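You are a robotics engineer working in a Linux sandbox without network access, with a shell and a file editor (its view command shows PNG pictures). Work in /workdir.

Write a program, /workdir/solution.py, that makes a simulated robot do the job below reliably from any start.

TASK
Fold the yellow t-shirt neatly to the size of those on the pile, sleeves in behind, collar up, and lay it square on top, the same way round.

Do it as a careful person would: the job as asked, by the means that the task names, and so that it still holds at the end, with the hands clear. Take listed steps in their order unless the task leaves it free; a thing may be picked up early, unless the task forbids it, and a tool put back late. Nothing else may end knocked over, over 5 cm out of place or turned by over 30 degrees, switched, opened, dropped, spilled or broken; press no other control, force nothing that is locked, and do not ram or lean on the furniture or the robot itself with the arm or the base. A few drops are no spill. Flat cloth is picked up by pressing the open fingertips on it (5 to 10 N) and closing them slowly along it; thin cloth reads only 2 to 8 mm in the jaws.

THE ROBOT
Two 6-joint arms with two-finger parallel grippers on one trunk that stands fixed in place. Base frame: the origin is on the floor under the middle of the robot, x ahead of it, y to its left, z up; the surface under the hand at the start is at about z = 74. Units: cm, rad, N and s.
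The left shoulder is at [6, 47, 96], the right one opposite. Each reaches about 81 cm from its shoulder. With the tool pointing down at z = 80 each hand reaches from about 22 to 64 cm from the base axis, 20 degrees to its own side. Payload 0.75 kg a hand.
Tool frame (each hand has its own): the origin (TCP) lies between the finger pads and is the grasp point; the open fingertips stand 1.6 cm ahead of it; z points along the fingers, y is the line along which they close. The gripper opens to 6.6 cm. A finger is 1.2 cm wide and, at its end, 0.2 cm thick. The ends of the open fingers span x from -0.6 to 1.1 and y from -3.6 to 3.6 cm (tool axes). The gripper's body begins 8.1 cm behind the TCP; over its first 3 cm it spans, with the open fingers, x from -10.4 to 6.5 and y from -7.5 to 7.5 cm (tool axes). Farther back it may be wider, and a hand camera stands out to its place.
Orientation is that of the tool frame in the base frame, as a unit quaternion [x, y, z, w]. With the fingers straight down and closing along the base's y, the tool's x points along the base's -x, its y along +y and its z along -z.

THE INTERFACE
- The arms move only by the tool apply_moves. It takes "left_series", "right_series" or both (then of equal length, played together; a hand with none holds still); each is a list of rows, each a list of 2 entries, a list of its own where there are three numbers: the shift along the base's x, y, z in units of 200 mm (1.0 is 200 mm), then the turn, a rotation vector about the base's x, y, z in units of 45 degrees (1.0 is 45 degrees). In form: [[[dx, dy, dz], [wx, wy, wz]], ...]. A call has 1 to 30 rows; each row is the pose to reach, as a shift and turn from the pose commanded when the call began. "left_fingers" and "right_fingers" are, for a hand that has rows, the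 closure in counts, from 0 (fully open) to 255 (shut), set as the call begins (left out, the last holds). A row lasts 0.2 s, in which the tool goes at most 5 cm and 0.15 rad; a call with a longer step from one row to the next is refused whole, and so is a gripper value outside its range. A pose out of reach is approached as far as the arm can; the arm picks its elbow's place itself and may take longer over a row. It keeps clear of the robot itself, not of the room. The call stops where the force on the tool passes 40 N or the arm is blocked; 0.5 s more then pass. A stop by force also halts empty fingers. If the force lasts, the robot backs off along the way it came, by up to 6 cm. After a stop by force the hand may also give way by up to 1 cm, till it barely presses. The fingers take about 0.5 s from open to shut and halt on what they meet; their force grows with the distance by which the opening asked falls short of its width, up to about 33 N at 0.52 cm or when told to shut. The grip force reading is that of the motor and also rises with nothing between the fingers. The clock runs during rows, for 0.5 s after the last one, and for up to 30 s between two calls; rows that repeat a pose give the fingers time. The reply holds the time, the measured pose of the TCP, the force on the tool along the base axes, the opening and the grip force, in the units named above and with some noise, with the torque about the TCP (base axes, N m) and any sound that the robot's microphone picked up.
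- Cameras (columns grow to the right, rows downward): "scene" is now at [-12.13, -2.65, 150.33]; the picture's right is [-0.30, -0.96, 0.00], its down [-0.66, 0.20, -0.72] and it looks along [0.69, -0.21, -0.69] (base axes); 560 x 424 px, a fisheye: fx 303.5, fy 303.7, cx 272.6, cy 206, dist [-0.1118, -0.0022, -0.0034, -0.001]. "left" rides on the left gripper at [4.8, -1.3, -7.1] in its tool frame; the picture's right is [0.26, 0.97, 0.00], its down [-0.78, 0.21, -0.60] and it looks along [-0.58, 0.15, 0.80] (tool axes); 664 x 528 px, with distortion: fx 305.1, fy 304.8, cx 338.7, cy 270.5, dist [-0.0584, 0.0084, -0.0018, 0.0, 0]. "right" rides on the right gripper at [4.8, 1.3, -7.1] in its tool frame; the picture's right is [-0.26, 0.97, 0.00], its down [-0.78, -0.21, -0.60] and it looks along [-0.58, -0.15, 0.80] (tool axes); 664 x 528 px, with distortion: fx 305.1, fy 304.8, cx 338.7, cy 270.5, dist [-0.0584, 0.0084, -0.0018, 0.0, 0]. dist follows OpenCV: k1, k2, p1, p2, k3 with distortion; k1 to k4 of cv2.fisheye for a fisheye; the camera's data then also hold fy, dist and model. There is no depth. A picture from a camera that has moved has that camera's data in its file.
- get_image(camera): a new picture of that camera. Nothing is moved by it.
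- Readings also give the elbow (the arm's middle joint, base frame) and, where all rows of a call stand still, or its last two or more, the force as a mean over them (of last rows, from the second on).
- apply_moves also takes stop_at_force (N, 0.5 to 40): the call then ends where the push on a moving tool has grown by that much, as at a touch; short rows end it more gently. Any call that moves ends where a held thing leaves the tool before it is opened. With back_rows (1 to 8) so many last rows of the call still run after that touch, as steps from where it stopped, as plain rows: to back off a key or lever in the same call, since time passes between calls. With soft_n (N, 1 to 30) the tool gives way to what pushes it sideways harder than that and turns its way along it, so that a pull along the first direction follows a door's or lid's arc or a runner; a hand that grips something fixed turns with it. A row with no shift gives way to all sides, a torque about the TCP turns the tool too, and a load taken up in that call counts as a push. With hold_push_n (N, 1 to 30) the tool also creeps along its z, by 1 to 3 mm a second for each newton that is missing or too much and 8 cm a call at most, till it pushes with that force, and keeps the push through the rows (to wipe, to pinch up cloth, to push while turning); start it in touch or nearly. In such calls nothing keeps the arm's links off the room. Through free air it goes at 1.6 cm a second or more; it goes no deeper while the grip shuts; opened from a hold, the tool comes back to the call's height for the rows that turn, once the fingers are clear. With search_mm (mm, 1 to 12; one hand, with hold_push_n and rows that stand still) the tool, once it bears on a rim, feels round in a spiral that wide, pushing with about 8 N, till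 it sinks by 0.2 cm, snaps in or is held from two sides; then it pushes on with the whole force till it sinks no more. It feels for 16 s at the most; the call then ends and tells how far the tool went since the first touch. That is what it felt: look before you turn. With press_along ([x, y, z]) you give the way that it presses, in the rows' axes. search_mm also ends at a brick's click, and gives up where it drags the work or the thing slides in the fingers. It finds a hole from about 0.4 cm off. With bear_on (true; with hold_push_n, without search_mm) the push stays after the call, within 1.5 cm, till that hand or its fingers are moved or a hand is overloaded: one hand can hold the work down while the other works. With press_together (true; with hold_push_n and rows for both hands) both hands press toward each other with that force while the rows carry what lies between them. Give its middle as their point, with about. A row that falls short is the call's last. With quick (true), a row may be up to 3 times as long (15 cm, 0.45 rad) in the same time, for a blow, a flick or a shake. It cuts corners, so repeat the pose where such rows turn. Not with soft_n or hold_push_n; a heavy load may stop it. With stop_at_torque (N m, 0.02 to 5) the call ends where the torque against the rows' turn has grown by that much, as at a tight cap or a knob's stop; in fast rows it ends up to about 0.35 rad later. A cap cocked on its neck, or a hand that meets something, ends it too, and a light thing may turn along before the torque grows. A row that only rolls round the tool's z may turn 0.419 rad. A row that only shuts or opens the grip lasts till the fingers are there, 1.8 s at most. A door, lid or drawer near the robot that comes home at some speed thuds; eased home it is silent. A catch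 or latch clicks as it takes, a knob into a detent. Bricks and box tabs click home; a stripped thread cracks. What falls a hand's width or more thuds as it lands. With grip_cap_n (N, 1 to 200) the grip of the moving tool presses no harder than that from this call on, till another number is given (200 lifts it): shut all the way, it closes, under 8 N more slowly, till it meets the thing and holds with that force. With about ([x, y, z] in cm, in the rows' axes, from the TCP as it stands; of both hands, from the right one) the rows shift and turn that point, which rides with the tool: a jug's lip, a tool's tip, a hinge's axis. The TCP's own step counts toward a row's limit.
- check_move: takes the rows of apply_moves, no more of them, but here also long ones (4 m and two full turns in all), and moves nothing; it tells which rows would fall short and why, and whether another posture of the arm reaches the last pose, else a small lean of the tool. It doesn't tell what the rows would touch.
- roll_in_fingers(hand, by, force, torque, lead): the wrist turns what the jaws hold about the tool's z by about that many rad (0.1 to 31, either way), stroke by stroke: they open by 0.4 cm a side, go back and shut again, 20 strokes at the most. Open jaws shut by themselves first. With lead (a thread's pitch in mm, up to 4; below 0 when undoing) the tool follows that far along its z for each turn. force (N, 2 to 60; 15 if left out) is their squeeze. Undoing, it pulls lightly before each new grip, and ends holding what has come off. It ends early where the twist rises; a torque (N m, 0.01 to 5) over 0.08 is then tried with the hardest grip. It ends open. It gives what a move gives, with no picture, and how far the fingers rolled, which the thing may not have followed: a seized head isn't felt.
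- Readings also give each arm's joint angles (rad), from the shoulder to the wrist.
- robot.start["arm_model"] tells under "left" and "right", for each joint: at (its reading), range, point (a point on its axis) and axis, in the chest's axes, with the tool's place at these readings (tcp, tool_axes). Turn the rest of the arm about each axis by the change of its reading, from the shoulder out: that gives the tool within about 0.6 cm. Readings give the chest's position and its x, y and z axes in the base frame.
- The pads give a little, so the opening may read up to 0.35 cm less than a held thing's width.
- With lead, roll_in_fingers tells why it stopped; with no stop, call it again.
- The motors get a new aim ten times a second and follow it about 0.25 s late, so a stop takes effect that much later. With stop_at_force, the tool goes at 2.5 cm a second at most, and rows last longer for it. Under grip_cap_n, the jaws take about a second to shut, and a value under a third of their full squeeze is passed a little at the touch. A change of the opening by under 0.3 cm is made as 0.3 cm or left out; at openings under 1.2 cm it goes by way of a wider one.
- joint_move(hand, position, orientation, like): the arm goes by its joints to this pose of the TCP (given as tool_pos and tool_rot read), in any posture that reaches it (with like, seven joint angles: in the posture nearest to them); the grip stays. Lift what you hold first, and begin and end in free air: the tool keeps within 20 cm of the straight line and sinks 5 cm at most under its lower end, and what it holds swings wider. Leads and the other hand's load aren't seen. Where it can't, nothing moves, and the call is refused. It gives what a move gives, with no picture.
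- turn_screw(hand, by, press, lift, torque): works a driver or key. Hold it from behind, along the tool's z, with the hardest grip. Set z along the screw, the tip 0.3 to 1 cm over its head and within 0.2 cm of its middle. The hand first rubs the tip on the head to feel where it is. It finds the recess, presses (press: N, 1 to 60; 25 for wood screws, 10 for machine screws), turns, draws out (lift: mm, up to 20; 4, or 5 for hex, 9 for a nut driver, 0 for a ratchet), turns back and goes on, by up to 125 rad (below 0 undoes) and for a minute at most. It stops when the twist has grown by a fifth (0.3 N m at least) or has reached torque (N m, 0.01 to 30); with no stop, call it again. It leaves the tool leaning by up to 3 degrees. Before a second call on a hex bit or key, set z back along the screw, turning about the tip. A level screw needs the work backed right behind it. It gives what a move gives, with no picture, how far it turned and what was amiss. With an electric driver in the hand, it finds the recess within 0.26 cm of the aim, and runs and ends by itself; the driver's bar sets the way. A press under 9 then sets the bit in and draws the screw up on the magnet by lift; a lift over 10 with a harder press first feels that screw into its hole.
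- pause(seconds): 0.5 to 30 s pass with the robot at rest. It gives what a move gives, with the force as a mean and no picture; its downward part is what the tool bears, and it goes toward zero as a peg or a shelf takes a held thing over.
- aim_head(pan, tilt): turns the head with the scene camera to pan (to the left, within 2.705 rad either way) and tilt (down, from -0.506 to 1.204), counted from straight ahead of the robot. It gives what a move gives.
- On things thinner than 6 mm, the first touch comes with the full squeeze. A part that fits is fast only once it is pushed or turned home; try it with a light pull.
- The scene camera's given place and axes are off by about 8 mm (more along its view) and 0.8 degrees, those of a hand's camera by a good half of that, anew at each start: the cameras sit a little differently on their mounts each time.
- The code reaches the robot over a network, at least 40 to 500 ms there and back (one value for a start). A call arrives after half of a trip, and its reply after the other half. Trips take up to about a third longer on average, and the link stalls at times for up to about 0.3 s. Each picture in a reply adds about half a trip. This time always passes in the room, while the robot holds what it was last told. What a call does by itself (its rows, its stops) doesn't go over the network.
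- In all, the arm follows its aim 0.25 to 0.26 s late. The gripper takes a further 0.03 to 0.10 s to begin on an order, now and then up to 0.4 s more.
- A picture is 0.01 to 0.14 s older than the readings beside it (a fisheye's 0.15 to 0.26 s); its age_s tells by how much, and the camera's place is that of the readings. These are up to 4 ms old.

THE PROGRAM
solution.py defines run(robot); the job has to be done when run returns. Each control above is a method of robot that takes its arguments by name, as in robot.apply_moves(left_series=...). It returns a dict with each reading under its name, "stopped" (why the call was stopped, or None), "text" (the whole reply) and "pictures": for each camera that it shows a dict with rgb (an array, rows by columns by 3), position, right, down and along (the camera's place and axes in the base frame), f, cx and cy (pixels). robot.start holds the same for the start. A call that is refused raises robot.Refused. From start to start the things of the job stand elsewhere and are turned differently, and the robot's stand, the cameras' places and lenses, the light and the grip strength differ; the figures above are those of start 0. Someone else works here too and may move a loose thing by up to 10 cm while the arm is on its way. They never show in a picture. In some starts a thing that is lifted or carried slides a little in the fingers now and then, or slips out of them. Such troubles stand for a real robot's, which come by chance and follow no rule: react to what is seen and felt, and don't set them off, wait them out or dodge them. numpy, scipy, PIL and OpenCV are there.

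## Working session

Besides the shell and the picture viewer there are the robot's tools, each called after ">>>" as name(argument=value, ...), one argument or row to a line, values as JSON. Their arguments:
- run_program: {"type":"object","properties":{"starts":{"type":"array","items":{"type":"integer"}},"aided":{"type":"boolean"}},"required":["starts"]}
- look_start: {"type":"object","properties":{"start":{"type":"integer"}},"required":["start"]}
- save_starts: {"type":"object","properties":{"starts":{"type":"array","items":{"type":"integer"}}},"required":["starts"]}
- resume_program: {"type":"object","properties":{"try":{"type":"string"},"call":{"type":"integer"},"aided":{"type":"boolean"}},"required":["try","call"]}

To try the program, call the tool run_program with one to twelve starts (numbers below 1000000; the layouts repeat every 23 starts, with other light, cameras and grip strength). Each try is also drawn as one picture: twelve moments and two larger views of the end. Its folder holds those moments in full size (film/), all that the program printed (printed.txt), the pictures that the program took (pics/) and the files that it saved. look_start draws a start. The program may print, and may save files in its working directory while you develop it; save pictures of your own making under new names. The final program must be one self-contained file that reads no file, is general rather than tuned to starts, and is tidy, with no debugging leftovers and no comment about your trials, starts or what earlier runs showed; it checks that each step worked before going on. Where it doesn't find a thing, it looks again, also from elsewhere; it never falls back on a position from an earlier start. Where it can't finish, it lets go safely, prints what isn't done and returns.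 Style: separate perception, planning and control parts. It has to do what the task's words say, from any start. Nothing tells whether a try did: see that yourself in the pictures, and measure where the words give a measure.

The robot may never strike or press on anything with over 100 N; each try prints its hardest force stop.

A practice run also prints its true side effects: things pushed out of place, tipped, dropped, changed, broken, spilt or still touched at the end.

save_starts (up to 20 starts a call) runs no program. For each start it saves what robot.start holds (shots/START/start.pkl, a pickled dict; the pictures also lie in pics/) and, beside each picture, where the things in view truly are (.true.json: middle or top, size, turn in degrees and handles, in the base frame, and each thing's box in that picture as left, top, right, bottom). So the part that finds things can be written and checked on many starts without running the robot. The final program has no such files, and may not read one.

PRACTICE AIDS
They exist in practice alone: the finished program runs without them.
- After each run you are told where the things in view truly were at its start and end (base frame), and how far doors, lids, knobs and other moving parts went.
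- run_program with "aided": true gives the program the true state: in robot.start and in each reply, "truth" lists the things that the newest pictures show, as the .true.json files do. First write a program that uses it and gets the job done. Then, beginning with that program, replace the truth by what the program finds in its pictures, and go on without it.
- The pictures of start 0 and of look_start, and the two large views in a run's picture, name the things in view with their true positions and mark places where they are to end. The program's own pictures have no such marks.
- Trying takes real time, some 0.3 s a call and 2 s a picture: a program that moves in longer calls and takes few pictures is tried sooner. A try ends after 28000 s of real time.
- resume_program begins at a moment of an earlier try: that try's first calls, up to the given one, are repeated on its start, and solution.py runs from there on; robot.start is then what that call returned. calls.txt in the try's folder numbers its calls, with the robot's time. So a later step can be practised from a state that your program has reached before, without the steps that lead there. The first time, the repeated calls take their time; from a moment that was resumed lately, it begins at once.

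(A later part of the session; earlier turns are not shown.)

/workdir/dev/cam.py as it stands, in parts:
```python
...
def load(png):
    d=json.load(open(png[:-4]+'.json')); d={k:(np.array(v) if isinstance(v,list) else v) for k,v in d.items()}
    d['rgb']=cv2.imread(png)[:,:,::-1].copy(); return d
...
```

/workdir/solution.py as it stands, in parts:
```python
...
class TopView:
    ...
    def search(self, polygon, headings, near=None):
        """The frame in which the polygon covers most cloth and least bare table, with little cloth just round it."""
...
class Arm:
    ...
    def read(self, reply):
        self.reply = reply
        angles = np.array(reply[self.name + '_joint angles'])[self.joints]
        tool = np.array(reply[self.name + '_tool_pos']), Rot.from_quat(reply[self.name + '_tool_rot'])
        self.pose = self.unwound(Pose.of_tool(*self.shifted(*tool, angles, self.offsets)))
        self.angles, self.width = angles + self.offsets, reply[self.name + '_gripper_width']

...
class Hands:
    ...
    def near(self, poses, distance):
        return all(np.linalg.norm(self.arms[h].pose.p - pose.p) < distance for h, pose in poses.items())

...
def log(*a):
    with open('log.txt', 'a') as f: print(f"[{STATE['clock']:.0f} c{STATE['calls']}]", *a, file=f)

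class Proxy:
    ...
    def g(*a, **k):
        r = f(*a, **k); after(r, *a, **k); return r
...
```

```bash
cd /workdir; for r in 039 041; do for d in runs/${r}_start*; do echo -n "${d#runs/} V$(grep -m1 variant $d/log.txt | awk '{print $4}') "; grep -E "\] shirt" $d/log.txt | tail -1 | sed 's/.*hem/strip hem/' | tr '\n' ' '; grep -E "\] (packet|before)" $d/log.txt | head -1 | sed 's/.*hem/packet hem/' | cut -c1-60; done; done; cd dev; python sv.py 041 12 3 5
```

```text
039_start0 V0 strip hem [-36.9   1.7 -36.8  -4.5] packet hem [ 5.6  4.4  5.3 -2.8] top 81.8
039_start1 V4 strip hem [-37.9   4.  -36.9  -4.3] packet hem [ 7.1  7.8  6.  -8.2] top 82.1
039_start10 V8 strip hem [-37.9   4.2 -38.1  -4.2] packet hem [ 7.8  7.2  7.8 -5.3] top 81.9
039_start14 V9 strip hem [-37.8   2.1 -37.7  -4.1] packet hem [ 6.9  2.7  6.9 -4.5] top 81.9
039_start16 V10 strip hem [-37.7   2.  -37.   -3. ] packet hem [ 8.9  3.5  7.8 -9.3] top 82.0
039_start2 V2 strip hem [-36.1   8.3 -34.8  -5.2] packet hem [ 4.1  9.6  5.1 -7.7] top 81.4
039_start21 V11 strip hem [-38.1   4.6 -37.6  -6.7] packet hem [ 5.4  6.1  6.3 -8.4] top 82.2
039_start22 V1 strip hem [-36.6  -0.9 -31.5  -6.6] packet hem [ 4.9 -0.2  1.2 -9.3] top 82.4
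039_start3 V5 strip hem [-37.9   2.  -38.1  -3.2] packet hem [ 5.8  2.8  6.1 -5.8] top 82.4
039_start5 V6 strip hem [-37.    0.2 -38.1  -2.8] packet hem [ 7.7  4.1  7.9 -7.9] top 81.6
039_start7 V7 strip hem [-37.8   2.6 -37.3  -3.1] packet hem [ 7.2  4.   6.8 -6.1] top 82.1
039_start8 V3 strip hem [-35.9   3.8 -36.7  -1.5] packet hem [ 8.3  5.1  8.  -5.8] top 81.9
041_start299 V4 strip hem [-37.7   0.9 -37.5  -3.2] packet hem [ 5.8  3.8  5.9 -7.6] top 82.3 pile moved [-0.1 -
041_start301 V9 strip hem [-37.4   3.6 -37.4  -3.3] packet hem [ 6.2  8.1  7.8 -3.8] top 82.0 pile moved [ 0.1 -
041_start303 V10 strip hem [-37.3   2.5 -37.3  -3.2] packet hem [ 6.6  3.8  5.3 -9. ] top 82.1 pile moved [ 0.4 -
041_start305 V9 strip hem [-37.7   2.8 -37.6  -2.3] packet hem [ 5.9  8.7  7.  -5.2] top 82.8 pile moved [ 0.2  
041_start307 V8 strip hem [-38.7   4.4 -36.6  -3.4] packet hem [  5.5   8.7   0.3 -12.1] top 82.1 pile moved [ 0
041_start308 V4 strip hem [-38.4   2.2 -37.4  -4.5] packet hem [ 7.8  3.7  7.  -5.7] top 82.2 pile moved [-0.  -
041_start310 V7 strip hem [-37.2   1.5 -37.1  -1.3] packet hem [ 7.1  4.   5.9 -5.6] top 82.0 pile moved [ 0.1  
041_start312 V0 strip hem [-37.    3.1 -37.1  -3.8] packet hem [ 6.6  4.1  4.8 -8.6] top 82.3 pile moved [ 0.5  
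041_start316 V2 strip hem [-37.7   2.3 -37.3  -3.8] packet hem [  7.5   4.4   6.9 -10. ] top 81.8 pile moved [0.
041_start318 V4 strip hem [-37.8   3.3 -37.2  -5.2] packet hem [  5.8   4.8   3.8 -12.4] top 82.8 pile moved [ 0
041_start319 V4 strip hem [-37.1   1.9 -37.5  -3.3] packet hem [  7.1   3.7   5.3 -11. ] top 82.2 pile moved [ 0
041_start321 V5 strip hem [-35.7   3.  -37.1  -5.4] packet hem [  6.3   2.3   4.4 -10.8] top 82.8 pile moved [-0
 299 [15.5 19.9 22.7 17.1 17.1 17.1 17.1  nan] [ 8.5 14.1 17.2 16.9 11.8 11.6  nan  nan] len 36.8
 301 [8.2 8.  7.7 7.4 7.5 7.6 7.6 7.6] [8.2 8.2 7.8 7.7 7.8 7.9 8.1 8.6] len 38.0
 303 [8.8 9.  8.5 8.1 8.1 8.  7.9 7.4] [9.  9.1 8.7 8.5 8.3 8.2 8.5 8.9] len 38.1
 305 [8.1 8.1 7.8 7.7 7.7 7.7 7.6 7.5] [8.1 8.2 8.2 7.9 7.8 7.9 7.9 7.8] len 37.7
 307 [15.5  nan  nan 17.  16.6 16.8 16.8  nan] [ 8.3 13.6 16.7 15.2 12.4 11.8  nan  3.4] len 37.1
 308 [13.2 18.5 22.4 16.7 16.5 17.1 17.3  nan] [ 8.7 14.3 17.8 17.8 11.7 11.1  nan  nan] len 38.2
 310 [8.2 8.2 8.  7.8 7.8 7.8 7.4 6.8] [8.2 8.2 8.  7.8 7.6 7.5 7.5 7.7] len 38.4
 312 [9.1 8.6 8.2 7.9 7.7 7.7 7.6 6.6] [8.9 8.8 8.5 8.1 7.9 7.6 7.6 7.6] len 37.2
 316 [8.8 8.6 8.5 8.3 8.3 8.  7.5 6.5] [8.7 8.6 8.3 8.1 8.1 8.  8.  8.2] len 38.7
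 318 [12.8  nan 18.4 16.3 17.1 17.6 17.6  nan] [ 8.  12.9 16.6 16.2 11.6 11.1  nan  nan] len 36.8
 319 [12.7 20.9 23.4 21.1 16.7 17.2 17.3  nan] [ 7.5 13.5  nan 17.2 11.8 11.3  nan  nan] len 36.8
 321 [9.2 9.  8.4 8.1 8.2 8.1 8.  7.4] [8.9 8.8 8.6 8.  7.9 8.3 8.5 8.3] len nan
```

```bash
cd /workdir; cat runs/041_start318/printed.txt | cut -c1-1500; ls runs/041_start318/pics | tail -8; cat dev/st.py; cat dev/vt.py | head -40
```

```text
142_scene.json
142_scene.png
152_scene.json
152_scene.png
154_scene.json
154_scene.png
157_right.json
157_right.png
"""st.py run stage cols box scale : top views at the look that precedes a 'shirt' log line (stage index, -1 last)"""
from vt import *
import re,os
def stage_pics(d):
    out=[]
    for l in open(d+'/log.txt'):
        m=re.match(r'\[\d+ c(\d+)\] (\w+)',l)
        if m: out.append((int(m[1]),m[2],l))
    return out
def pic_at(d,c):
    fs=sorted(glob.glob(d+'/pics/*.png'),key=lambda f:int(os.path.basename(f).split('_')[0]))[3:]
    return fs[sum('get_image' in l for l in open(d+'/calls.txt').readlines()[:c])-1]
def after_lay(d,k):
    """the first look after the k-th carry (1-based)"""
    L=stage_pics(d); idx=[i for i,x in enumerate(L) if x[1]=='laid']
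    if len(idx)<k: return None
    nxt=[x for x in L[idx[k-1]:] if x[1] in('shirt','pile','outline','Traceback')]
    return pic_at(d,nxt[0][0]) if nxt else None
def view_of(d,f,z=TABLE+0.4):
    p=CAM.load(f); c=np.load(d+'/corr.npy')
    if int(d.split('/')[-1][:3])<=28: A=np.array([p[k] for k in('right','down','along')]); c=np.r_[A@c[:3],A@c[3:]]
    return TopView(Camera(p,c),z)
def dirs(run): return sorted(glob.glob(f'/workdir/runs/{run}_start*'),key=lambda d:int(d.split('start')[1]))
BOX={1:(16,72,-18,46),2:(16,66,-14,30),3:(16,66,-2,30),4:(18,52,-34,0)}
if __name__=='__main__':
    ims=[]; run,cols,s=sys.argv[1],int(sys.argv[2]),float(sys.argv[3]); ks=list(map(int,sys.argv[4:]))
    for k in ks:
      for d in dirs(run):
        f=after_lay(d,k)
        if f: ims.append(draw(view_of(d,f,TABLE+(4.5 if k==4 else 0.4)),box=BOX[min(ks)],s=s,text=d.split('start')[1]))
    sheet(ims,cols)
import sys, json, glob, time, pickle
sys.path.insert(0,'/workdir/dev')
import cam as CAM
for _f in sorted(glob.glob('/workdir/src/[a-e]_*.py')): exec(compile(open(_f).read(),_f,'exec'))
np.set_printoptions(precision=2, suppress=True, linewidth=200)
def draw(view, curves=(), box=(14,72,-30,40), s=2, text=''):
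    im=view.rgb[:,:,::-1].clip(0,255).astype(np.uint8).copy(); im[view.hidden]//=2
    im=cv2.resize(im,None,fx=s,fy=s,interpolation=cv2.INTER_CUBIC)
    for c,col in curves:
        for p in np.atleast_2d(c): cv2.circle(im,(int(round(((p[1]-GRID_Y[0])/CELL+0.5)*s-0.5)),int(round(((p[0]-GRID_X[0])/CELL+0.5)*s-0.5))),0 if len(np.atleast_2d(c))>8 else 3,col,-1)
    i0,i1,j0,j1=[int((a-b)/CELL*s) for a,b in zip(box,(GRID_X[0],GRID_X[0],GRID_Y[0],GRID_Y[0]))]
    im=im[i0:i1,j0:j1][::-1,::-1].copy(); cv2.putText(im,text,(4,16),0,0.5,(255,255,255),1); return im
def sheet(ims,cols,out='/workdir/m.png'):
    ims=list(ims)
    while len(ims)%cols: ims.append(ims[0]*0)
    cv2.imwrite(out,np.vstack([np.hstack(ims[i:i+cols]) for i in range(0,len(ims),cols)]))
```

```bash
cd /workdir; python -c "
import pickle
c=pickle.load(open('runs/041_start318/close.pkl','rb'))
import pprint; pprint.pprint(c['things'],width=200,compact=True)"; cat runs/041_start318/log.txt | cut -c1-200 | tail -42
```

```text
({'centre': [33.6, -45.3, 79.3],
  'corners': [[42.2, -35.9, 78.2], [25.4, -37.1, 78.9], [25.5, -53.2, 79.4], [42.8, -53.5, 79.4]],
  'lies_open': 0.31,
  'name': 'yellow t-shirt',
  'neck': [43.3, -44.5, 78.2],
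  'own_corners': [[41.3, -41.0, 78.5], [37.9, -56.9, 74.6], [39.9, -42.6, 80.0], [39.9, -46.0, 78.6]],
  'top_z': 82.6},
 [{'centre': [35.0, -45.1, 77.0], 'foot_top_z': [76.0, 78.1], 'name': 'folded yellow t-shirt', 'size': [18.0, 19.9, 2.0], 'tilt': 0, 'yaw': -94.0},
  {'centre': [35.7, -44.0, 75.0], 'foot_top_z': [73.7, 76.2], 'name': 'folded yellow t-shirt', 'size': [18.0, 19.9, 2.0], 'tilt': 0, 'yaw': -92.0}])
[66 c37] collar (34.1,28.0,126) neck err [-0.4  1.9]
[66 c37] corner [-38.5  14.7]
[66 c37] droop 0.37
[74 c41] pinch l [30.  18.8 74.3] e[0. 0. 0.] y-58 l8 w0.62 | r [46.2 -6.1 74.2] e[0. 0. 0.] y123 l0 w0.7
[75 c42] picked FirstSide True 0.59 0.35
[94 c51] laid True l [56.3 23.5 75. ] e[-0.2 -0.  -0.4] y-163 l0 w0.59 | r [27.6 14.5 75.3] e[ 0.2 -0.1 -0.1] y17 l20 w0.35
[103 c56] shirt (62.6,17.9,15) share 0.61 neck err [-0.6  1.8] top 76.9 hem [-37.8   4.2 -37.9 -13.2]
[103 c56] collar (62.7,18.8,14) neck err [-0.9  0.9]
[103 c56] corner [-38.7 -13.5]
[103 c56] droop 0.09
[112 c60] pinch l [60.2  8.9 74.8] e[0. 0. 0.] y10 l38 w0.55 | r [29.8  3.4 74.2] e[0. 0. 0.] y195 l6 w0.43
[112 c61] picked SecondSide True 0.35 0.39
[118 c64] laid True l [59.8  9.7 75.6] e[-0.1  0.2 -0. ] y10 l38 w0.35 | r [29.8  3.2 75.1] e[-0.  -0.3  0.1] y195 l6 w0.39
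[124 c68] shirt (63.4,16.7,13) share 0.62 neck err [-1.5 -0.6] top 77.0 hem [-37.8   3.3 -37.2  -5.1]
[124 c68] collar (63.1,15.9,10) neck err [-1.1 -0. ]
[124 c68] pile (35.0,-44.4,-6) true [ 0.6 -0.5  0.1] true [ 1.  -1.1 -2.9]
[124 c68] push way 90 len 25.5 drift 0 turn 10 aside -0.7 side [9.1 0. ]
[138 c78] shoved [ 36.1 -36.8  75.2] 91 aim [ 36.5 -37.   74.9]
[138 c78] forces 74.8:3 74.3:3 75.3:-4 75.0:-0 75.1:1 75.0:12 75.2:2 75.0:10 75.2:1 83.6:-4
[140 c80] pile (34.5,-26.9,7) true [ 0.2 -0.4 -0.5] true [ 0.9 -1.1 -2.5]
[140 c80] push way 90 len 6.3 drift 0 turn 0 aside -0.0 side [10.  -5.7]
[150 c87] shoved [ 34.6 -30.6  74.9] 90 aim [ 34.9 -30.7  74.9]
[150 c87] forces 75.0:3 74.2:2 75.2:-5 75.1:2 75.0:21 74.9:5 83.0:-4
[152 c89] pile (33.4,-20.7,7) true [ 0.2 -0.3 -0.9] true [ 0.8 -1.1 -1.9]
[156 c91] shirt (63.4,16.7,13) share 0.62 neck err [-1.5 -0.6] top 77.0 hem [-37.8   3.3 -37.2  -5.2]
[156 c91] collar (63.2,15.9,10) neck err [-1.1  0. ]
[156 c91] pile (33.4,-20.7,7) true [ 0.2 -0.3 -1. ] true [ 0.8 -1.1 -2. ]
[164 c95] pinch l [44.7 15.3 74.8] e[0. 0. 0.] y-79 l42 w0.59 | r [45.8 10.  75. ] e[0. 0. 0.] y90 l48 w0.62
[165 c96] picked OntoPile True 0.59 0.59
[177 c102] laid True l [ 26.3 -18.3  81. ] e[0.  0.2 0.2] y-83 l42 w0.55 | r [ 26.8 -24.8  81.3] e[-0.2 -0.1  0.3] y97 l42 w0.59
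[186 c107] outline [-10.5 -11.5] [10.8 10. ]
[186 c107] packet neck [8.3 1.6] centre [-1.3 -0.1] corners [  6.5  10.1 -10.3   7.4  -8.2  -9.    8.4  -7.5] hem [  5.8   4.8   3.8 -12.4] top 82.8 pile moved [ 0.2 -0.3 -1. ]
[190 c110] push way -90 len 24.1 drift 2 turn -11 aside 0.6 side [8.9 0. ]
[204 c119] shoved [ 35.5 -27.2  75. ] -90 aim [ 35.4 -27.4  74.9]
[204 c119] forces 75.2:3 74.3:3 74.5:0 75.4:-2 75.0:-1 75.0:-2 75.0:-0 75.0:-0 82.4:-3
[206 c121] pile (34.7,-37.2,-4) true [ 0.5 -0.5  1.5] true [1.  0.5 2.5]
[206 c121] push way -90 len 7.6 drift 2 turn -1 aside -0.2 side [9.9 3.5]
[217 c128] shoved [ 35.4 -34.6  75. ] -91 aim [ 35.1 -34.9  74.9]
[217 c128] forces 74.6:2 74.2:3 74.5:-4 75.3:-3 75.1:-0 75.0:1 82.2:-4
[219 c130] pile (34.5,-44.5,-5) true [ 0.5 -0.5  1.3] true [1.1 0.6 3.3]
[222 c132] pile (34.5,-44.5,-5) true [ 0.5 -0.5  1.2] true [1.1 0.6 3.2]
[222 c132] END neck [8.2 1.2] centre [-1.4 -0.3] corners [  6.5   9.7 -10.1   7.3  -8.9  -8.7   8.4  -7.8] hem [  6.    4.5   3.7 -11.6] top 82.6
```

```bash
cd /workdir; for r in 028 030 032 033 034 035 036 037 039; do ds=$(ls -d runs/${r}_start* 2>/dev/null); n=$(echo $ds | wc -w); [ $n -lt 4 ] && continue; f=$(echo $ds | cut -d' ' -f1)/solution.py; echo "=== $r: $(grep -m1 '^CREASE_AT_COLLAR' $f) | $(grep -m1 -E '^    ASIDE, LEAN' $f) | $(grep -A4 '^def variant' $f | tr '\n' ' ' | cut -c1-300)"; for d in $ds; do echo -n "${d#runs/} V$(grep -m1 variant $d/log.txt | awk '{print $4}') "; grep -E "\] shirt" $d/log.txt | tail -1 | sed 's/.*hem/S/' | tr '\n' ' '; grep -E "\] (packet|before)" $d/log.txt | head -1 | sed 's/.*hem/P/' | cut -c1-36; done; done
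```

```text
=== 028: CREASE_AT_COLLAR, CREASE_AT_HEM, HALF_FOLD = 8.3, 6.6, 19.5 |     ASIDE, LEAN, BEYOND_GRIP = 5.0, 35, 2.7 | def variant(v):     first, last = ((27.5, 26, -33), (55.5, -2, -45)) if v % 3 == 0 else ((25.7, 26.5, -41), (54.5, -1.5, -45)) if v % 3 == 1 else ((30.5, 24.5, -35), (57.2, -2.8, -46))     TurnOver.FIRST, TurnOver.LAST = Frame(first[:2], first[2]), Frame(last[:2], last[2])     return dict(V=v, TILT_
028_start1 V3 S [-37.9   2.  -36.7  -1.7] P [ 7.4  4.4  4.3 -6.6] top 81.6 pil
028_start11 V5 S [-37.9   0.8 -38.1  -0.9] P [ 7.1  5.9  6.1 -3.5] top 81.4 pil
028_start14 V10 S [-35.6   2.1 -37.6  -2.2] P [ 4.6  1.4  3.8 -4.6] top 81.9 pil
028_start21 V0 S [-38.1   4.8 -37.4  -6.5] P [ 4.2  7.6  6.3 -4.5] top 82.5 pil
028_start22 V9 S [-35.7   2.  -36.3  -1.8] P [ 6.2  1.5  5.2 -4.2] top 81.3 pil
028_start44 V1 S [-37.7   1.7 -36.9  -4.7] P [ 5.5  3.   5.3 -3.2] top 81.4 pil
028_start5 V11 S [-38.4   0.8 -37.7  -0.3] P [ 7.1  2.8  6.3 -7.1] top 81.6 pil
028_start67 V2 S [-36.8   4.8 -35.3 -12.8] P [10.2  4.6  8.3 -9.7] top 82.7 pil
028_start7 V6 S [-37.2  -0.1 -37.    1.1] P [ 7.5  2.6  5.1 -1.3] top 81.7 pil
028_start8 V7 S [-37.2   3.3 -36.5  -2.5] P [ 8.1 -0.1  5.5 -6.2] top 81.8 pil
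028_start9 V4 S [-39.1   4.7 -38.3  -3.1] P [ 7.3  4.5  4.7 -6.4] top 81.9 pil
028_start90 V8 S [-32.    3.1 -30.4  -3.5] P [ 1.   9.5  0.2 -1.2] top 83.1 pil
=== 032: CREASE_AT_COLLAR, CREASE_AT_HEM, HALF_FOLD = 8.3, 6.6, 19.5 |     ASIDE, LEAN = 5.0, 35 | def variant(v):     first, last = (((25.7, 26.5, -41), (54.5, -1.5, -45)), ((28.3, 26, -47), (53.5, -3.8, -50)))[v % 2]     TurnOver.FIRST, TurnOver.LAST = Frame(first[:2], first[2]), Frame(last[:2], last[2])     return dict(V=v, HEM_BITE=(3.3, 4.3)[v // 2 % 2], CREASE_AT_COLLAR=(7.5, 8.4)[v // 6], 
032_start0 V0 S [-38.6   2.7 -35.8  -2.5] P [ 4.3 10.6  4.8 -8. ] top 81.5 pil
032_start10 V5 S [-37.4  -0.6 -36.8  -0.5] P [ 8.2  7.5  9.  -5. ] top 83.1 pil
032_start12 V6 S [-37.7   0.4 -37.2   1.9] P [ 6.3  4.1  5.6 -1.3] top 82.1 pil
032_start13 V7 S [-38.1   1.9 -37.3  -0.6] P [ 4.6  3.1  4.9 -5.6] top 81.4 pil
032_start15 V8 S [-37.7  -3.9 -35.4  -4.6] P [ 5.2 -1.7  6.6 -9.3] top 83.9 pil
032_start17 V9 S [-37.2  -0.1 -36.5  -2.9] P [ 9.2  5.4  8.2 -5.8] top 81.8 pil
032_start2 V1 S [-36.3   1.6 -36.5  -4.2] P [ 0.9  4.5  3.8 -5.5] top 81.9 pil
032_start20 V10 S [-37.7   0.  -36.2  -0.4] P [  5.3 -10.9  -0.  -18. ] top 81.3
032_start21 V11 S [-37.4  -1.2 -38.2   0.1] P [ 5.9  4.8  5.3 -3.2] top 81.7 pil
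032_start3 V2 S [-38.4   1.2 -37.5  -2. ] P [ 7.1  5.4  4.8 -3.6] top 82.1 pil
032_start5 V3 S [-38.3   0.8 -37.3   0.8] P [ 6.9  4.8  5.  -5.8] top 81.5 pil
032_start9 V4 S [-38.1   1.1 -38.3  -1.6] === 034: CREASE_AT_COLLAR, CREASE_AT_HEM, HALF_FOLD = 8.3, 6.6, 17.3 |  | def variant(v):     OntoPile.PITCH, OntoPile.FIRST = ((0, 11.5), (25, 9.5))[v % 2]     OntoPile.BITE, OntoPile.opening = ((1.6, 4.6), (1.2, 4.0))[v // 2 % 2]     Hands.PUSH_HEIGHT = (0.5, 0, 0.5)[v % 3]     return dict(V=v, PUSH_LEAN=(0, -4, 7)[v % 3], CREASE_AT_COLLAR=(8.3, 8.0)[v // 6], CREASE_AT_
034_start11 V4 S [-21.7 -15.5 -25.9  13.2] 034_start15 V5 S [-38.4   1.6 -37.4  -3.5] P [ 5.3  6.   4.1 -8.9] top 83.2 pil
034_start16 V6 S [-38.2   2.2 -37.   -2.3] P [ 5.5  5.9  5.7 -8.7] top 82.3 pil
034_start17 V7 S [-37.4   0.2 -36.8  -1.1] P [ 5.8  6.9  3.8 -8.3] top 83.5 pil
034_start18 V8 S [-41.1 -15.9 -40.4  14.3] 034_start20 V9 S [-37.2   1.4 -38.2  -0.8] P [ 5.1  6.1  4.3 -7.8] top 82.6 pil
034_start21 V10 S [-38.4   2.6 -38.5  -2.2] P [ 6.6  8.4  3.9 -8. ] top 82.5 pil
034_start22 V11 S [-39.    1.9 -35.5  -4.2] P [ 2.9  8.2  3.4 -9.2] top 82.1 pil
034_start4 V0 S [-38.3   1.9 -37.   -3.1] P [  7.9   7.1   6.5 -10.2] top 82.9
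034_start7 V1 S [-37.7   1.5 -37.2   0. ] P [ 5.4  7.1  3.  -7.6] top 82.8 pil
034_start8 V2 S [-32.8   9.7 -36.5  -4.9] P [ 9.6  9.   6.5 -9.8] top 82.2 pil
034_start9 V3 S [-37.2  -0.3 -37.6  -3. ] P [ 5.4  7.6  3.9 -8.9] top 82.3 pil
=== 037: CREASE_AT_COLLAR, CREASE_AT_HEM, HALF_FOLD = 8.3, 6.6, 19.5 |     ASIDE, LEAN = 5.0, 35 | def variant(v):     if v % 2:         OntoPile.way, OntoPile.ASIDE, OntoPile.FIRST, OntoPile.LAST = short_way, 4.4, 11.3, -5.8     return dict(V=v, HALF_FOLD=(19.5, 17.5)[v % 2], CREASE_AT_HEM=(6.6, 7.4)[v // 2 % 2]) #--- 
037_start0 V9 S [-37.    1.7 -37.1  -4. ] P [ 7.5  1.1  7.3 -4.5] top 82.3
037_start11 V0 S [-38.4   2.6 -37.2  -4.2] P [ 6.   2.5  3.6 -5.8] top 81.8
037_start12 V8 S [-37.5  -0.  -36.8  -2.4] P [ 6.1  2.3  5.  -3.3] top 81.8
037_start13 V10 S [-37.5   3.1 -37.2  -2.1] P [ 5.   4.1  3.3 -6.1] top 81.7
037_start15 V11 S [-37.8   2.4 -37.7  -1.1] P [ 8.1  6.1  8.2 -6.9] top 82.1
037_start18 V1 S [-37.5   0.5 -38.1  -3.3] P [  8.    3.8   5.3 -10.6] top 82.9
037_start19 V7 S [-37.9   2.  -37.3  -5.8] P [ 7.6  1.3  8.1 -8.9] top 82.1
037_start20 V3 S [-37.2   3.5 -38.4  -1.8] P [ 9.8  4.8  9.4 -4.3] top 82.1
037_start22 V2 S [-37.7  10.5 -38.1 -14.3] 037_start6 V6 S [-38.1   2.4 -38.5  -2. ] P [ 6.3  5.2  5.8 -6. ] top 81.8
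037_start8 V5 S [-38.    1.8 -37.5  -1.1] P [ 9.4  4.  10.1 -6.7] top 82.6
037_start9 V4 S [-37.5   0.2 -38.5  -1.3] P [ 5.5  4.4  5.4 -5.8] top 81.4
=== 039: CREASE_AT_COLLAR, CREASE_AT_HEM, HALF_FOLD = 8.3, 7.4, 18.5 |     ASIDE, LEAN, SLANT = 4.4, 35, 0.2 | def variant(v):     OntoPile.ASIDE, OntoPile.LEAN = ((4.4, 35), (3.0, 42))[v % 2]     TurnOver.loosening = (2.8, 1.5)[v // 2 % 2]     return dict(V=v) #--- 
039_start0 V0 S [-36.9   1.7 -36.8  -4.5] P [ 5.6  4.4  5.3 -2.8] top 81.8
039_start1 V4 S [-37.9   4.  -36.9  -4.3] P [ 7.1  7.8  6.  -8.2] top 82.1
039_start10 V8 S [-37.9   4.2 -38.1  -4.2] P [ 7.8  7.2  7.8 -5.3] top 81.9
039_start14 V9 S [-37.8   2.1 -37.7  -4.1] P [ 6.9  2.7  6.9 -4.5] top 81.9
039_start16 V10 S [-37.7   2.  -37.   -3. ] P [ 8.9  3.5  7.8 -9.3] top 82.0
039_start2 V2 S [-36.1   8.3 -34.8  -5.2] P [ 4.1  9.6  5.1 -7.7] top 81.4
039_start21 V11 S [-38.1   4.6 -37.6  -6.7] P [ 5.4  6.1  6.3 -8.4] top 82.2
039_start22 V1 S [-36.6  -0.9 -31.5  -6.6] P [ 4.9 -0.2  1.2 -9.3] top 82.4
039_start3 V5 S [-37.9   2.  -38.1  -3.2] P [ 5.8  2.8  6.1 -5.8] top 82.4
039_start5 V6 S [-37.    0.2 -38.1  -2.8] P [ 7.7  4.1  7.9 -7.9] top 81.6
039_start7 V7 S [-37.8   2.6 -37.3  -3.1] P [ 7.2  4.   6.8 -6.1] top 82.1
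039_start8 V3 S [-35.9   3.8 -36.7  -1.5] P [ 8.3  5.1  8.  -5.8] top 81.9
```

```bash
cd /workdir; cat dev/mkx.py; ls dev; cat runs/041_start319/calls.txt | cut -c1-100 | sed -n 86,108p; grep -n -E "pinch|picked|laid|pile \(" runs/041_start319/log.txt | cut -c1-170 | tail -14
```

```text
"""mkx.py variant.py try 'python assignments' : builds solution.py for resume_program"""
import sys, pickle, glob, re, numpy as np
d=f'/workdir/runs/{sys.argv[2]}'; s=sys.argv[2].split('start')[1]
st=pickle.load(open(f'/workdir/shots/{s}/start.pkl','rb'))
line=[l for l in open(d+'/log.txt') if 'calibrated' in l][0]
nums=[list(map(float,x.split())) for x in re.findall(r'\[([^\]c]*)\]',line)]
src=''.join(open(f).read() for f in sorted(glob.glob('/workdir/src/[a-e]_*.py')))
pre=f"\nMODEL={st['arm_model']!r}\nCORR=np.array({np.load(d+'/corr.npy').tolist()})\nOFFS={dict(left=nums[1],right=nums[2])}\n"
pre=pre.replace('array(','np.array(').replace('np.np.','np.')
body='''
def resumed(robot):
    robot.start.setdefault('arm_model', MODEL)
    job = Job(Proxy(robot)); job.correction = CORR; np.save('corr.npy', CORR)
    for h, arm in job.arms.items(): arm.calibrate(np.radians(OFFS[h]))
    return job
'''
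open('/workdir/solution.py','w').write(src+open('/workdir/dev/tail.py').read()+pre+body+open(sys.argv[1]).read()+'\n'+(sys.argv[3] if len(sys.argv)>3 else '')+f'\nTAG={sys.argv[3] if len(sys.argv)>3 else ""!r}\n')
an3.py
an3b.py
an7.py
an8.py
calib.pkl
cam.py
cmp.py
corr019.pkl
ctl.py
cu.py
cu2.py
dr.py
dry.py
e1.py
e2.py
e3.py
e4.py
e5.py
e6.py
e7.py
e8.py
e9.py
edge.py
ft.py
ft2.py
g1.py
head8.py
kin.py
lay.py
lib0.py
lib1.py
mk.py
mk2.py
mkx.py
mont.py
om.py
ops.py
p1.py
pu.py
pw.py
pw2.py
pw3.py
rl.py
rl2.py
st.py
sv.py
t1.py
t10.py
t11.py
t2.py
t3.py
t4.py
t5.py
t6.py
t7.py
t8.py
t9.py
tail.py
v1.py
v2.py
v3.py
v4.py
v5.py
v6.py
v7.py
v8.py
v9.py
vt.py
w1.py
w10.py
w11.py
w12.py
w13.py
w2.py
w3.py
w4.py
w5.py
w6.py
w7.py
w8.py
w9.py
watch.py
x1.py
x2.py
x3.py
x4.py
z1.py
z2.py
z3.py
z4.py
86 176.0 s apply_moves
87 177.5 s apply_moves
88 179.3 s apply_moves
89 181.5 s apply_moves
90 181.8 s get_image
91 185.7 s apply_moves
92 186.0 s get_image
93 190.9 s apply_moves
94 191.2 s get_image
95 193.3 s apply_moves
96 195.3 s apply_moves
97 197.1 s apply_moves
98 199.7 s apply_moves
99 202.0 s apply_moves
100 204.2 s apply_moves
101 205.7 s apply_moves
102 207.9 s apply_moves
103 210.4 s apply_moves
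104 212.0 s apply_moves
105 213.6 s apply_moves
106 219.0 s apply_moves
107 220.6 s apply_moves
108 221.1 s get_image
24:[110 c51] laid True l [56.4 23.4 75. ] e[-0.1 -0.1 -0.4] y-163 l0 w0.5 | r [27.7 14.6 75.2] e[ 0.2 -0.1 -0.1] y17 l20 w0.4
29:[130 c60] pinch l [59.6  8.1 74.8] e[0. 0. 0.] y14 l40 w0.4 | r [29.3  4.1 74. ] e[0. 0. 0.] y193 l6 w0.42
30:[132 c61] picked SecondSide True 0.38 0.4
31:[138 c64] laid True l [59.2  8.7 75.5] e[-0.2  0.1 -0.1] y14 l40 w0.38 | r [29.3  4.3 75. ] e[0.1 0.  0.2] y193 l6 w0.4
34:[146 c68] pile (46.5,-47.1,-1) true [ 0.4 -0.6 -1. ] true [ 1.  -1.3 -3. ]
38:[165 c80] pile (44.7,-27.7,12) true [ 0.2 -0.3 -0.2] true [ 0.7 -0.9 -2.2]
42:[182 c90] pile (42.5,-17.1,14) true [ 0.2 -0.2 -0.8] true [ 0.7 -0.8 -1.8]
45:[186 c92] pile (42.5,-17.1,14) true [ 0.2 -0.3 -0.8] true [ 0.7 -0.8 -1.8]
46:[195 c96] pinch l [44.4 15.6 75. ] e[0. 0. 0.] y-79 l42 w0.78 | r [45.7 10.2 74.7] e[0. 0. 0.] y89 l49 w0.75
47:[197 c97] picked OntoPile True 0.72 0.4
48:[210 c103] laid True l [ 35.  -15.3  80.4] e[-0.2  0.4 -0.6] y-77 l42 w0.72 | r [ 36.2 -21.9  81.3] e[-0.4 -0.1  0.6] y104 l42 w0.4
54:[247 c123] pile (45.2,-36.1,1) true [ 0.2 -0.1  1. ] true [0.7 1.  2. ]
58:[264 c133] pile (46.4,-47.5,2) true [ 0.2 -0.   1.2] true [0.6 1.2 1.2]
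59:[267 c135] pile (46.4,-47.5,2) true [0.2 0.  0.6] true [0.6 1.2 0.6]
```

```bash
cd /workdir/dev; cat > t12.py <<'E'
"""t12.py runs : packet table"""
import sys,re,glob,numpy as np
num=lambda s:np.array(list(map(float,s.split())))
for r in sys.argv[1:]:
  R=[]
  for d in sorted(glob.glob(f'/workdir/runs/{r}_start*')):
    try:
        L=open(d+'/log.txt').read().splitlines(); V=int([l for l in L if '] variant' in l][0].split()[3])
        pk=[l for l in L if re.search(r'\] (before|packet) ',l)][0]; g=lambda k:num(re.search(k+r' \[(.*?)\]',pk)[1])
        sh=num([l for l in L if '] shirt' in l][-1].split('hem [')[1][:-1])
        C=g('corners').reshape(4,2); far=np.sort(C[C[:,0]>0][:,1]); near=np.sort(C[C[:,0]<0][:,1])
        R.append((V,int(d.split('start')[1]),np.diff(far)[0],np.diff(near)[0],far.mean(),near.mean(),g('neck')[1],g('neck')[0],C[C[:,0]<0][:,0].mean(),*sh[1::2],*g('hem')[1::2],g('hem')[::2].mean(),float(re.search(r'top (\S+)',pk)[1])))
    except Exception as e: print(d[-11:],type(e).__name__)
  R=np.array(sorted(R,key=lambda r:(r[0]%2,r[0])))
  print(r,'V start far near  farc nearc neckv necku nearu  sL    sR   hemL  hemR  hemu   top')
  for x in R: print('%3d %3d '%tuple(x[:2])+' '.join('%5.1f'%y for y in x[2:]))
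  for m in(0,1): print('med ',m,' '+' '.join('%5.1f'%y for y in np.median(R[R[:,0]%2==m][:,2:],0)))
E
python t12.py 032 037 039 041; diff <(sed -n '/^class OntoPile/,/^class Push/p' ../runs/037_start0/solution.py) <(sed -n '/^class OntoPile/,/^class Push/p' ../runs/041_start299/solution.py);  diff <(sed -n '/^class SecondSide/,/^class Push/p' ../runs/039_start0/solution.py) <(sed -n '/^class SecondSide/,/^class Push/p' ../runs/041_start299/solution.py)
```

```text
/032_start9 IndexError
032 V start far near  farc nearc neckv necku nearu  sL    sR   hemL  hemR  hemu   top
  0   0  19.6  13.9   2.6  -0.5   5.4   8.8 -10.1   2.7  -2.5  10.6  -8.0   4.5  81.5
  2   3  18.8  12.6  -0.3   1.2   0.5  10.3  -9.6   1.2  -2.0   5.4  -3.6   5.9  82.1
  6  12  18.2  13.1  -1.2  -0.1  -3.2   7.0 -10.9   0.4   1.9   4.1  -1.3   5.9  82.1
  8  15  19.1  15.7   1.1  -1.3   2.6   6.2  -8.3  -3.9  -4.6  -1.7  -9.3   5.9  83.9
 10  20  17.0  12.4 -15.1  -8.2 -13.8   6.2 -11.8   0.0  -0.4 -10.9 -18.0   2.6  81.3
  1   2  17.7  13.4   1.2   0.4   1.1  10.1  -9.8   1.6  -4.2   4.5  -5.5   2.4  81.9
  3   5  19.4  12.0   0.1  -0.4   1.8   8.9 -10.3   0.8   0.8   4.8  -5.8   6.0  81.5
  5  10  16.1  13.4   0.3  -0.7   0.4   6.8 -10.1  -0.6  -0.5   7.5  -5.0   8.6  83.1
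  7  13  21.5  15.5   0.9  -0.0   2.6   9.4  -9.9   1.9  -0.6   3.1  -5.6   4.8  81.4
  9  17  16.5  15.1  -1.4  -0.5   0.3   6.4  -9.8  -0.1  -2.9   5.4  -5.8   8.7  81.8
 11  21  20.6  13.0   0.1   0.0  -0.1   9.7  -9.9  -1.2   0.1   4.8  -3.2   5.6  81.7
med  0   18.8  13.1  -0.3  -0.5   0.5   7.0 -10.1   0.4  -2.0   4.1  -8.0   5.9  82.1
med  1   18.5  13.4   0.2  -0.2   0.8   9.2  -9.9   0.4  -0.6   4.8  -5.5   5.8  81.8
037_start22 IndexError
037 V start far near  farc nearc neckv necku nearu  sL    sR   hemL  hemR  hemu   top
  0  11  19.0  15.2  -0.9   0.0  -1.8   9.4  -9.4   2.6  -4.2   2.5  -5.8   4.8  81.8
  4   9  18.1  15.2   2.0  -0.2   0.3   9.8  -9.7   0.2  -1.3   4.4  -5.8   5.5  81.4
  6   6  17.7  14.8   1.6  -0.2   2.1   9.2  -9.7   2.4  -2.0   5.2  -6.0   6.0  81.8
  8  12  19.1  13.3   0.8  -0.2   1.4   8.4  -9.9  -0.0  -2.4   2.3  -3.3   5.5  81.8
 10  13  20.4  18.1   2.5   0.9   3.0   8.8 -10.4   3.1  -2.1   4.1  -6.1   4.2  81.7
  1  18  19.6  12.4  -1.6   0.4  -0.6   9.5  -8.0   0.5  -3.3   3.8 -10.6   6.7  82.9
  3  20  14.5  14.5   0.8   0.3   1.3   9.4  -7.9   3.5  -1.8   4.8  -4.3   9.6  82.1
  5   8  15.5  14.3   0.4   0.1   0.0   9.1  -7.3   1.8  -1.1   4.0  -6.7   9.8  82.6
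  7  19  19.3  15.4  -0.5  -0.7   0.5   7.9  -8.6   2.0  -5.8   1.3  -8.9   7.8  82.1
  9   0  19.6  14.3   0.6  -0.1   1.5   8.3  -8.7   1.7  -4.0   1.1  -4.5   7.4  82.3
 11  15  18.7  15.1  -1.0  -0.4  -0.1   8.6  -8.0   2.4  -1.1   6.1  -6.9   8.1  82.1
med  0   19.0  15.2   1.6  -0.2   1.4   9.2  -9.7   2.4  -2.1   4.1  -5.8   5.5  81.8
med  1   19.0  14.4  -0.1   0.0   0.2   8.8  -8.0   1.9  -2.5   3.9  -6.8   8.0  82.2
039 V start far near  farc nearc neckv necku nearu  sL    sR   hemL  hemR  hemu   top
  0   0  20.7  15.4  -0.5  -0.3   0.5   8.2  -9.6   1.7  -4.5   4.4  -2.8   5.4  81.8
  2   2  20.1  18.0  -1.1   0.3  -4.6  10.2  -8.4   8.3  -5.2   9.6  -7.7   4.6  81.4
  4   1  20.1  16.7   0.0  -0.8   0.5   9.6  -8.6   4.0  -4.3   7.8  -8.2   6.5  82.1
  6   5  19.5  14.3  -0.9   0.2  -1.3   8.7  -9.1   0.2  -2.8   4.1  -7.9   7.8  81.6
  8  10  18.8  15.0  -0.5   0.7  -0.4   8.7  -8.9   4.2  -4.2   7.2  -5.3   7.8  81.9
 10  16  20.7  15.2  -1.3  -0.3  -1.1   9.4  -8.4   2.0  -3.0   3.5  -9.3   8.3  82.0
  1  22  17.2  17.2  -0.3  -1.2   1.1   9.7 -10.0  -0.9  -6.6  -0.2  -9.3   3.1  82.4
  3   8  17.9  14.4   0.5  -0.7  -0.8   9.9  -8.7   3.8  -1.5   5.1  -5.8   8.2  81.9
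  5   3  17.7  15.7   0.8   0.3   0.6   9.7  -9.2   2.0  -3.2   2.8  -5.8   5.9  82.4
  7   7  20.3  16.2   0.2  -0.8  -0.5   9.8  -8.8   2.6  -3.1   4.0  -6.1   7.0  82.1
  9  14  17.5  14.5  -0.4  -0.5  -1.1   9.7  -9.1   2.1  -4.1   2.7  -4.5   6.9  81.9
 11  21  17.8  16.6  -0.3  -0.6  -1.8   9.8  -8.8   4.6  -6.7   6.1  -8.4   5.8  82.2
med  0   20.1  15.3  -0.7  -0.0  -0.8   9.1  -8.7   3.0  -4.2   5.8  -7.8   7.2  81.8
med  1   17.8  15.9  -0.1  -0.7  -0.7   9.8  -8.9   2.4  -3.6   3.4  -5.9   6.4  82.2
041 V start far near  farc nearc neckv necku nearu  sL    sR   hemL  hemR  hemu   top
  0 312  18.8  15.2  -0.7  -0.1  -0.7  10.1  -9.4   3.1  -3.8   4.1  -8.6   5.7  82.3
  2 316  20.2  16.2  -0.9  -0.4   0.5   7.8  -8.6   2.3  -3.8   4.4 -10.0   7.2  81.8
  4 299  19.7  15.6  -0.0   0.0   0.7   9.4  -9.2   0.9  -3.2   3.8  -7.6   5.8  82.3
  4 308  18.5  14.7  -0.4   0.4   0.7   9.4  -9.0   2.2  -4.5   3.7  -5.7   7.4  82.2
  4 318  17.6  16.4   1.3  -0.8   1.6   8.3  -9.2   3.3  -5.2   4.8 -12.4   4.8  82.8
  4 319  20.8  16.3  -1.3   0.2   0.1   8.6  -8.8   1.9  -3.3   3.7 -11.0   6.2  82.2
  8 307  19.6  16.7   0.6  -1.0   2.4   9.9  -9.7   4.4  -3.4   8.7 -12.1   2.9  82.1
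 10 303  19.9  16.7   0.6  -0.8   0.7   9.9  -8.9   2.5  -3.2   3.8  -9.0   5.9  82.1
  5 321  19.7  15.5  -0.8  -0.6  -2.3   9.1  -9.2   3.0  -5.4   2.3 -10.8   5.3  82.8
  7 310  15.2  14.4   0.2  -0.1   0.1   9.3  -8.9   1.5  -1.3   4.0  -5.6   6.5  82.0
  9 301  16.8  14.1   2.3   0.2   1.3   9.7  -8.9   3.6  -3.3   8.1  -3.8   7.0  82.0
  9 305  18.2  14.4   1.8  -0.4   0.4   9.8  -9.1   2.8  -2.3   8.7  -5.2   6.5  82.8
med  0   19.7  16.2  -0.2  -0.2   0.7   9.4  -9.1   2.4  -3.6   3.9  -9.5   5.9  82.2
med  1   17.5  14.4   1.0  -0.2   0.2   9.5  -9.0   2.9  -2.8   6.0  -5.4   6.5  82.4
3,6c3,5
<     opening, thickness = 5.5, 0.45
<     ASIDE, LEAN = 5.0, 35
<     LAST = FOLDED[0, 0] + 2.7       # the hands' last and first place along the pile
<     FIRST = LAST + HALF_FOLD - 0.5
---
>     opening, thickness = 5.5, both(0.45)
>     ASIDE, LEAN, SLANT = 3.0, 42, 0.2
>     FIRST, LAST = 11.3, 11.7 - HALF_FOLD        # the hands' first and last place along the pile
8,10c7,10
<     def __init__(self, arms, strip, width, pile):
<         self.middle, self.pile, aside = strip.moved(-HALF_FOLD), pile, np.clip(width / 2 - 2.5, 4, self.ASIDE)
<         self.grips = {h: grip_pose(arms[h], self.middle.at(0, SIDE[h] * aside), strip.heading - SIDE[h] * 90, self.LEAN, TABLE + 0.3) for h in HANDS}
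---
>     def __init__(self, arms, strip, pile):
>         self.middle, self.pile = strip.moved(-HALF_FOLD), pile
>         self.grips = {h: grip_pose(arms[h], self.middle.at(-s * self.SLANT, s * self.ASIDE), strip.heading - s * 90, self.LEAN, TABLE + 0.3)
>                       for h, s in SIDE.items()}
15c15
<         first, free = self.pile.moved(self.FIRST), PILE_HEIGHT + HALF_FOLD + 1.4
---
>         first, free = self.pile.moved(self.FIRST), PILE_HEIGHT + 21
21,22c21,22
<                 (hands(first, free), 2), (hands(first.moved(-1), free - 4), 1.5),
<                 (hands(first.moved(-9.5), PILE_HEIGHT + 9), 1.8), (hands(self.pile.moved(self.LAST), PILE_HEIGHT + 1.8), 1.8)]
---
>                 (hands(first, free), 2), (hands(first.moved(-0.8), free - 3.5), 1.5),
>                 (hands(first.moved(-9.6), PILE_HEIGHT + 9.2), 1.8), (hands(self.pile.moved(self.LAST), PILE_HEIGHT + 2), 1.8)]
2a3
>     thickness = {'left': 0.34, 'right': 0.29}
21,22c22,23
<     opening, thickness = 5.5, 0.45
<     ASIDE, LEAN, SLANT = 4.4, 35, 0.2
---
>     opening, thickness = 5.5, both(0.45)
>     ASIDE, LEAN, SLANT = 3.0, 42, 0.2
25c26
<     def __init__(self, arms, strip, width, pile):
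---
>     def __init__(self, arms, strip, pile):
```

>>> save_starts(
  starts=[316,318,319,321,307,303],
)

```text
shots/316: start.pkl, pics/000_scene.true.json, pics/000_right.true.json, pics/000_left.true.json
shots/318: start.pkl, pics/000_scene.true.json, pics/000_right.true.json, pics/000_left.true.json
shots/319: start.pkl, pics/000_scene.true.json, pics/000_right.true.json, pics/000_left.true.json
shots/321: start.pkl, pics/000_scene.true.json, pics/000_right.true.json, pics/000_left.true.json
shots/307: start.pkl, pics/000_scene.true.json, pics/000_right.true.json, pics/000_left.true.json
shots/303: start.pkl, pics/000_scene.true.json, pics/000_right.true.json, pics/000_left.true.json
```

```bash
cd /workdir; for s in 316 318 319 321 307 303; do echo == $s; grep -E "\] (collar|pile|pinch|picked)" runs/041_start$s/log.txt | grep -B4 -m1 "picked OntoPile" | cut -c1-120; done; cat dev/x4.py | head -60
```

```text
== 316
[155 c80] pile (32.1,-17.2,-0) true [0.1 0.2 0.3] true [ 0.8 -0.9 -1.7]
[159 c82] collar (63.5,16.4,12) neck err [-0.9  1. ]
[159 c82] pile (32.1,-17.2,-0) true [0.1 0.2 0.3] true [ 0.8 -0.9 -1.7]
[168 c86] pinch l [44.8 15.3 74.9] e[0. 0. 0.] y-78 l42 w0.68 | r [46.3 10.3 75.2] e[0. 0. 0.] y87 l46 w0.6
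[170 c87] picked OntoPile True 0.6 0.6
== 318
[152 c89] pile (33.4,-20.7,7) true [ 0.2 -0.3 -0.9] true [ 0.8 -1.1 -1.9]
[156 c91] collar (63.2,15.9,10) neck err [-1.1  0. ]
[156 c91] pile (33.4,-20.7,7) true [ 0.2 -0.3 -1. ] true [ 0.8 -1.1 -2. ]
[164 c95] pinch l [44.7 15.3 74.8] e[0. 0. 0.] y-79 l42 w0.59 | r [45.8 10.  75. ] e[0. 0. 0.] y90 l48 w0.62
[165 c96] picked OntoPile True 0.59 0.59
== 319
[182 c90] pile (42.5,-17.1,14) true [ 0.2 -0.2 -0.8] true [ 0.7 -0.8 -1.8]
[186 c92] collar (62.9,16.1,10) neck err [-0.3  0.5]
[186 c92] pile (42.5,-17.1,14) true [ 0.2 -0.3 -0.8] true [ 0.7 -0.8 -1.8]
[195 c96] pinch l [44.4 15.6 75. ] e[0. 0. 0.] y-79 l42 w0.78 | r [45.7 10.2 74.7] e[0. 0. 0.] y89 l49 w0.75
[197 c97] picked OntoPile True 0.72 0.4
== 321
[161 c81] pile (39.4,-20.6,23) true [-0.2 -0.1 -0. ] true [ 0.5 -1.2 -2. ]
[165 c83] collar (61.8,15.3,10) neck err [-0.  -0.9]
[165 c83] pile (39.4,-20.6,23) true [-0.2 -0.1 -0.1] true [ 0.5 -1.2 -2.1]
[175 c87] pinch l [43.2 14.  75. ] e[0. 0. 0.] y-81 l45 w0.62 | r [44.3 10.3 75.1] e[0. 0. 0.] y95 l49 w0.5
[177 c88] picked OntoPile True 0.5 0.48
== 307
[200 c104] pile (44.1,-17.3,30) true [ 0.  -0.1 -0.9] true [ 1.1 -1.2 -2.9]
[209 c108] pinch l [43.6 16.4 75.1] e[0. 0. 0.] y-82 l42 w0.49 | r [45.  11.  75.1] e[0. 0. 0.] y88 l46 w0.42
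[217 c113] pinch l [43.6 16.4 75.2] e[-0.  0.  0.] y-82 l42 w0.49 | r [45.5 11.6 75.1] e[0. 0. 0.] y88 l47 w0.34
[226 c119] pinch l [43.6 16.4 75.2] e[-0.  0.  0.] y-82 l42 w0.49 | r [45.5 11.7 75.1] e[-0.  0. -0.] y88 l47 w0.34
[232 c124] picked OntoPile False 5.49 5.5
== 303
[147 c80] pile (34.7,-18.5,1) true [ 0.4 -0.2 -0.2] true [ 1.  -1.2 -2.2]
[151 c82] collar (61.5,16.4,13) neck err [ 0.3 -0. ]
[151 c82] pile (34.7,-18.5,1) true [ 0.4 -0.2 -0.2] true [ 1.  -1.2 -2.2]
[160 c86] pinch l [43.  14.8 74.9] e[0. 0. 0.] y-77 l43 w0.6 | r [44.7  9.6 74.9] e[0. 0. 0.] y93 l45 w0.78
[161 c87] picked OntoPile True 0.6 0.71
USE_TRUTH = True
def run(robot):
    job = resumed(robot); hands = job.hands
    def snap(tag):
        robot.get_image(camera='left'); job.camera(); s, _ = true_things(); log(tag, state(hands), s and np.array(s['own_corners'])[:2].ravel())
    try:
        job.gaze = job.VANTAGES[0][0]; u = unit(-50); snap('held')
        hands.stay(HANDS, 1, opening=2.8); snap('open')
        g = hands.goals()
        hands.follow([({h: p.moved(2.5 * u, 0.5) for h, p in g.items()}, 2.2)]); snap('slid')
        hands.follow([({h: p.moved(3.5 * u, 7) for h, p in g.items()}, 4)]); snap('up')
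    except Exception: log(traceback.format_exc()[-600:])
```

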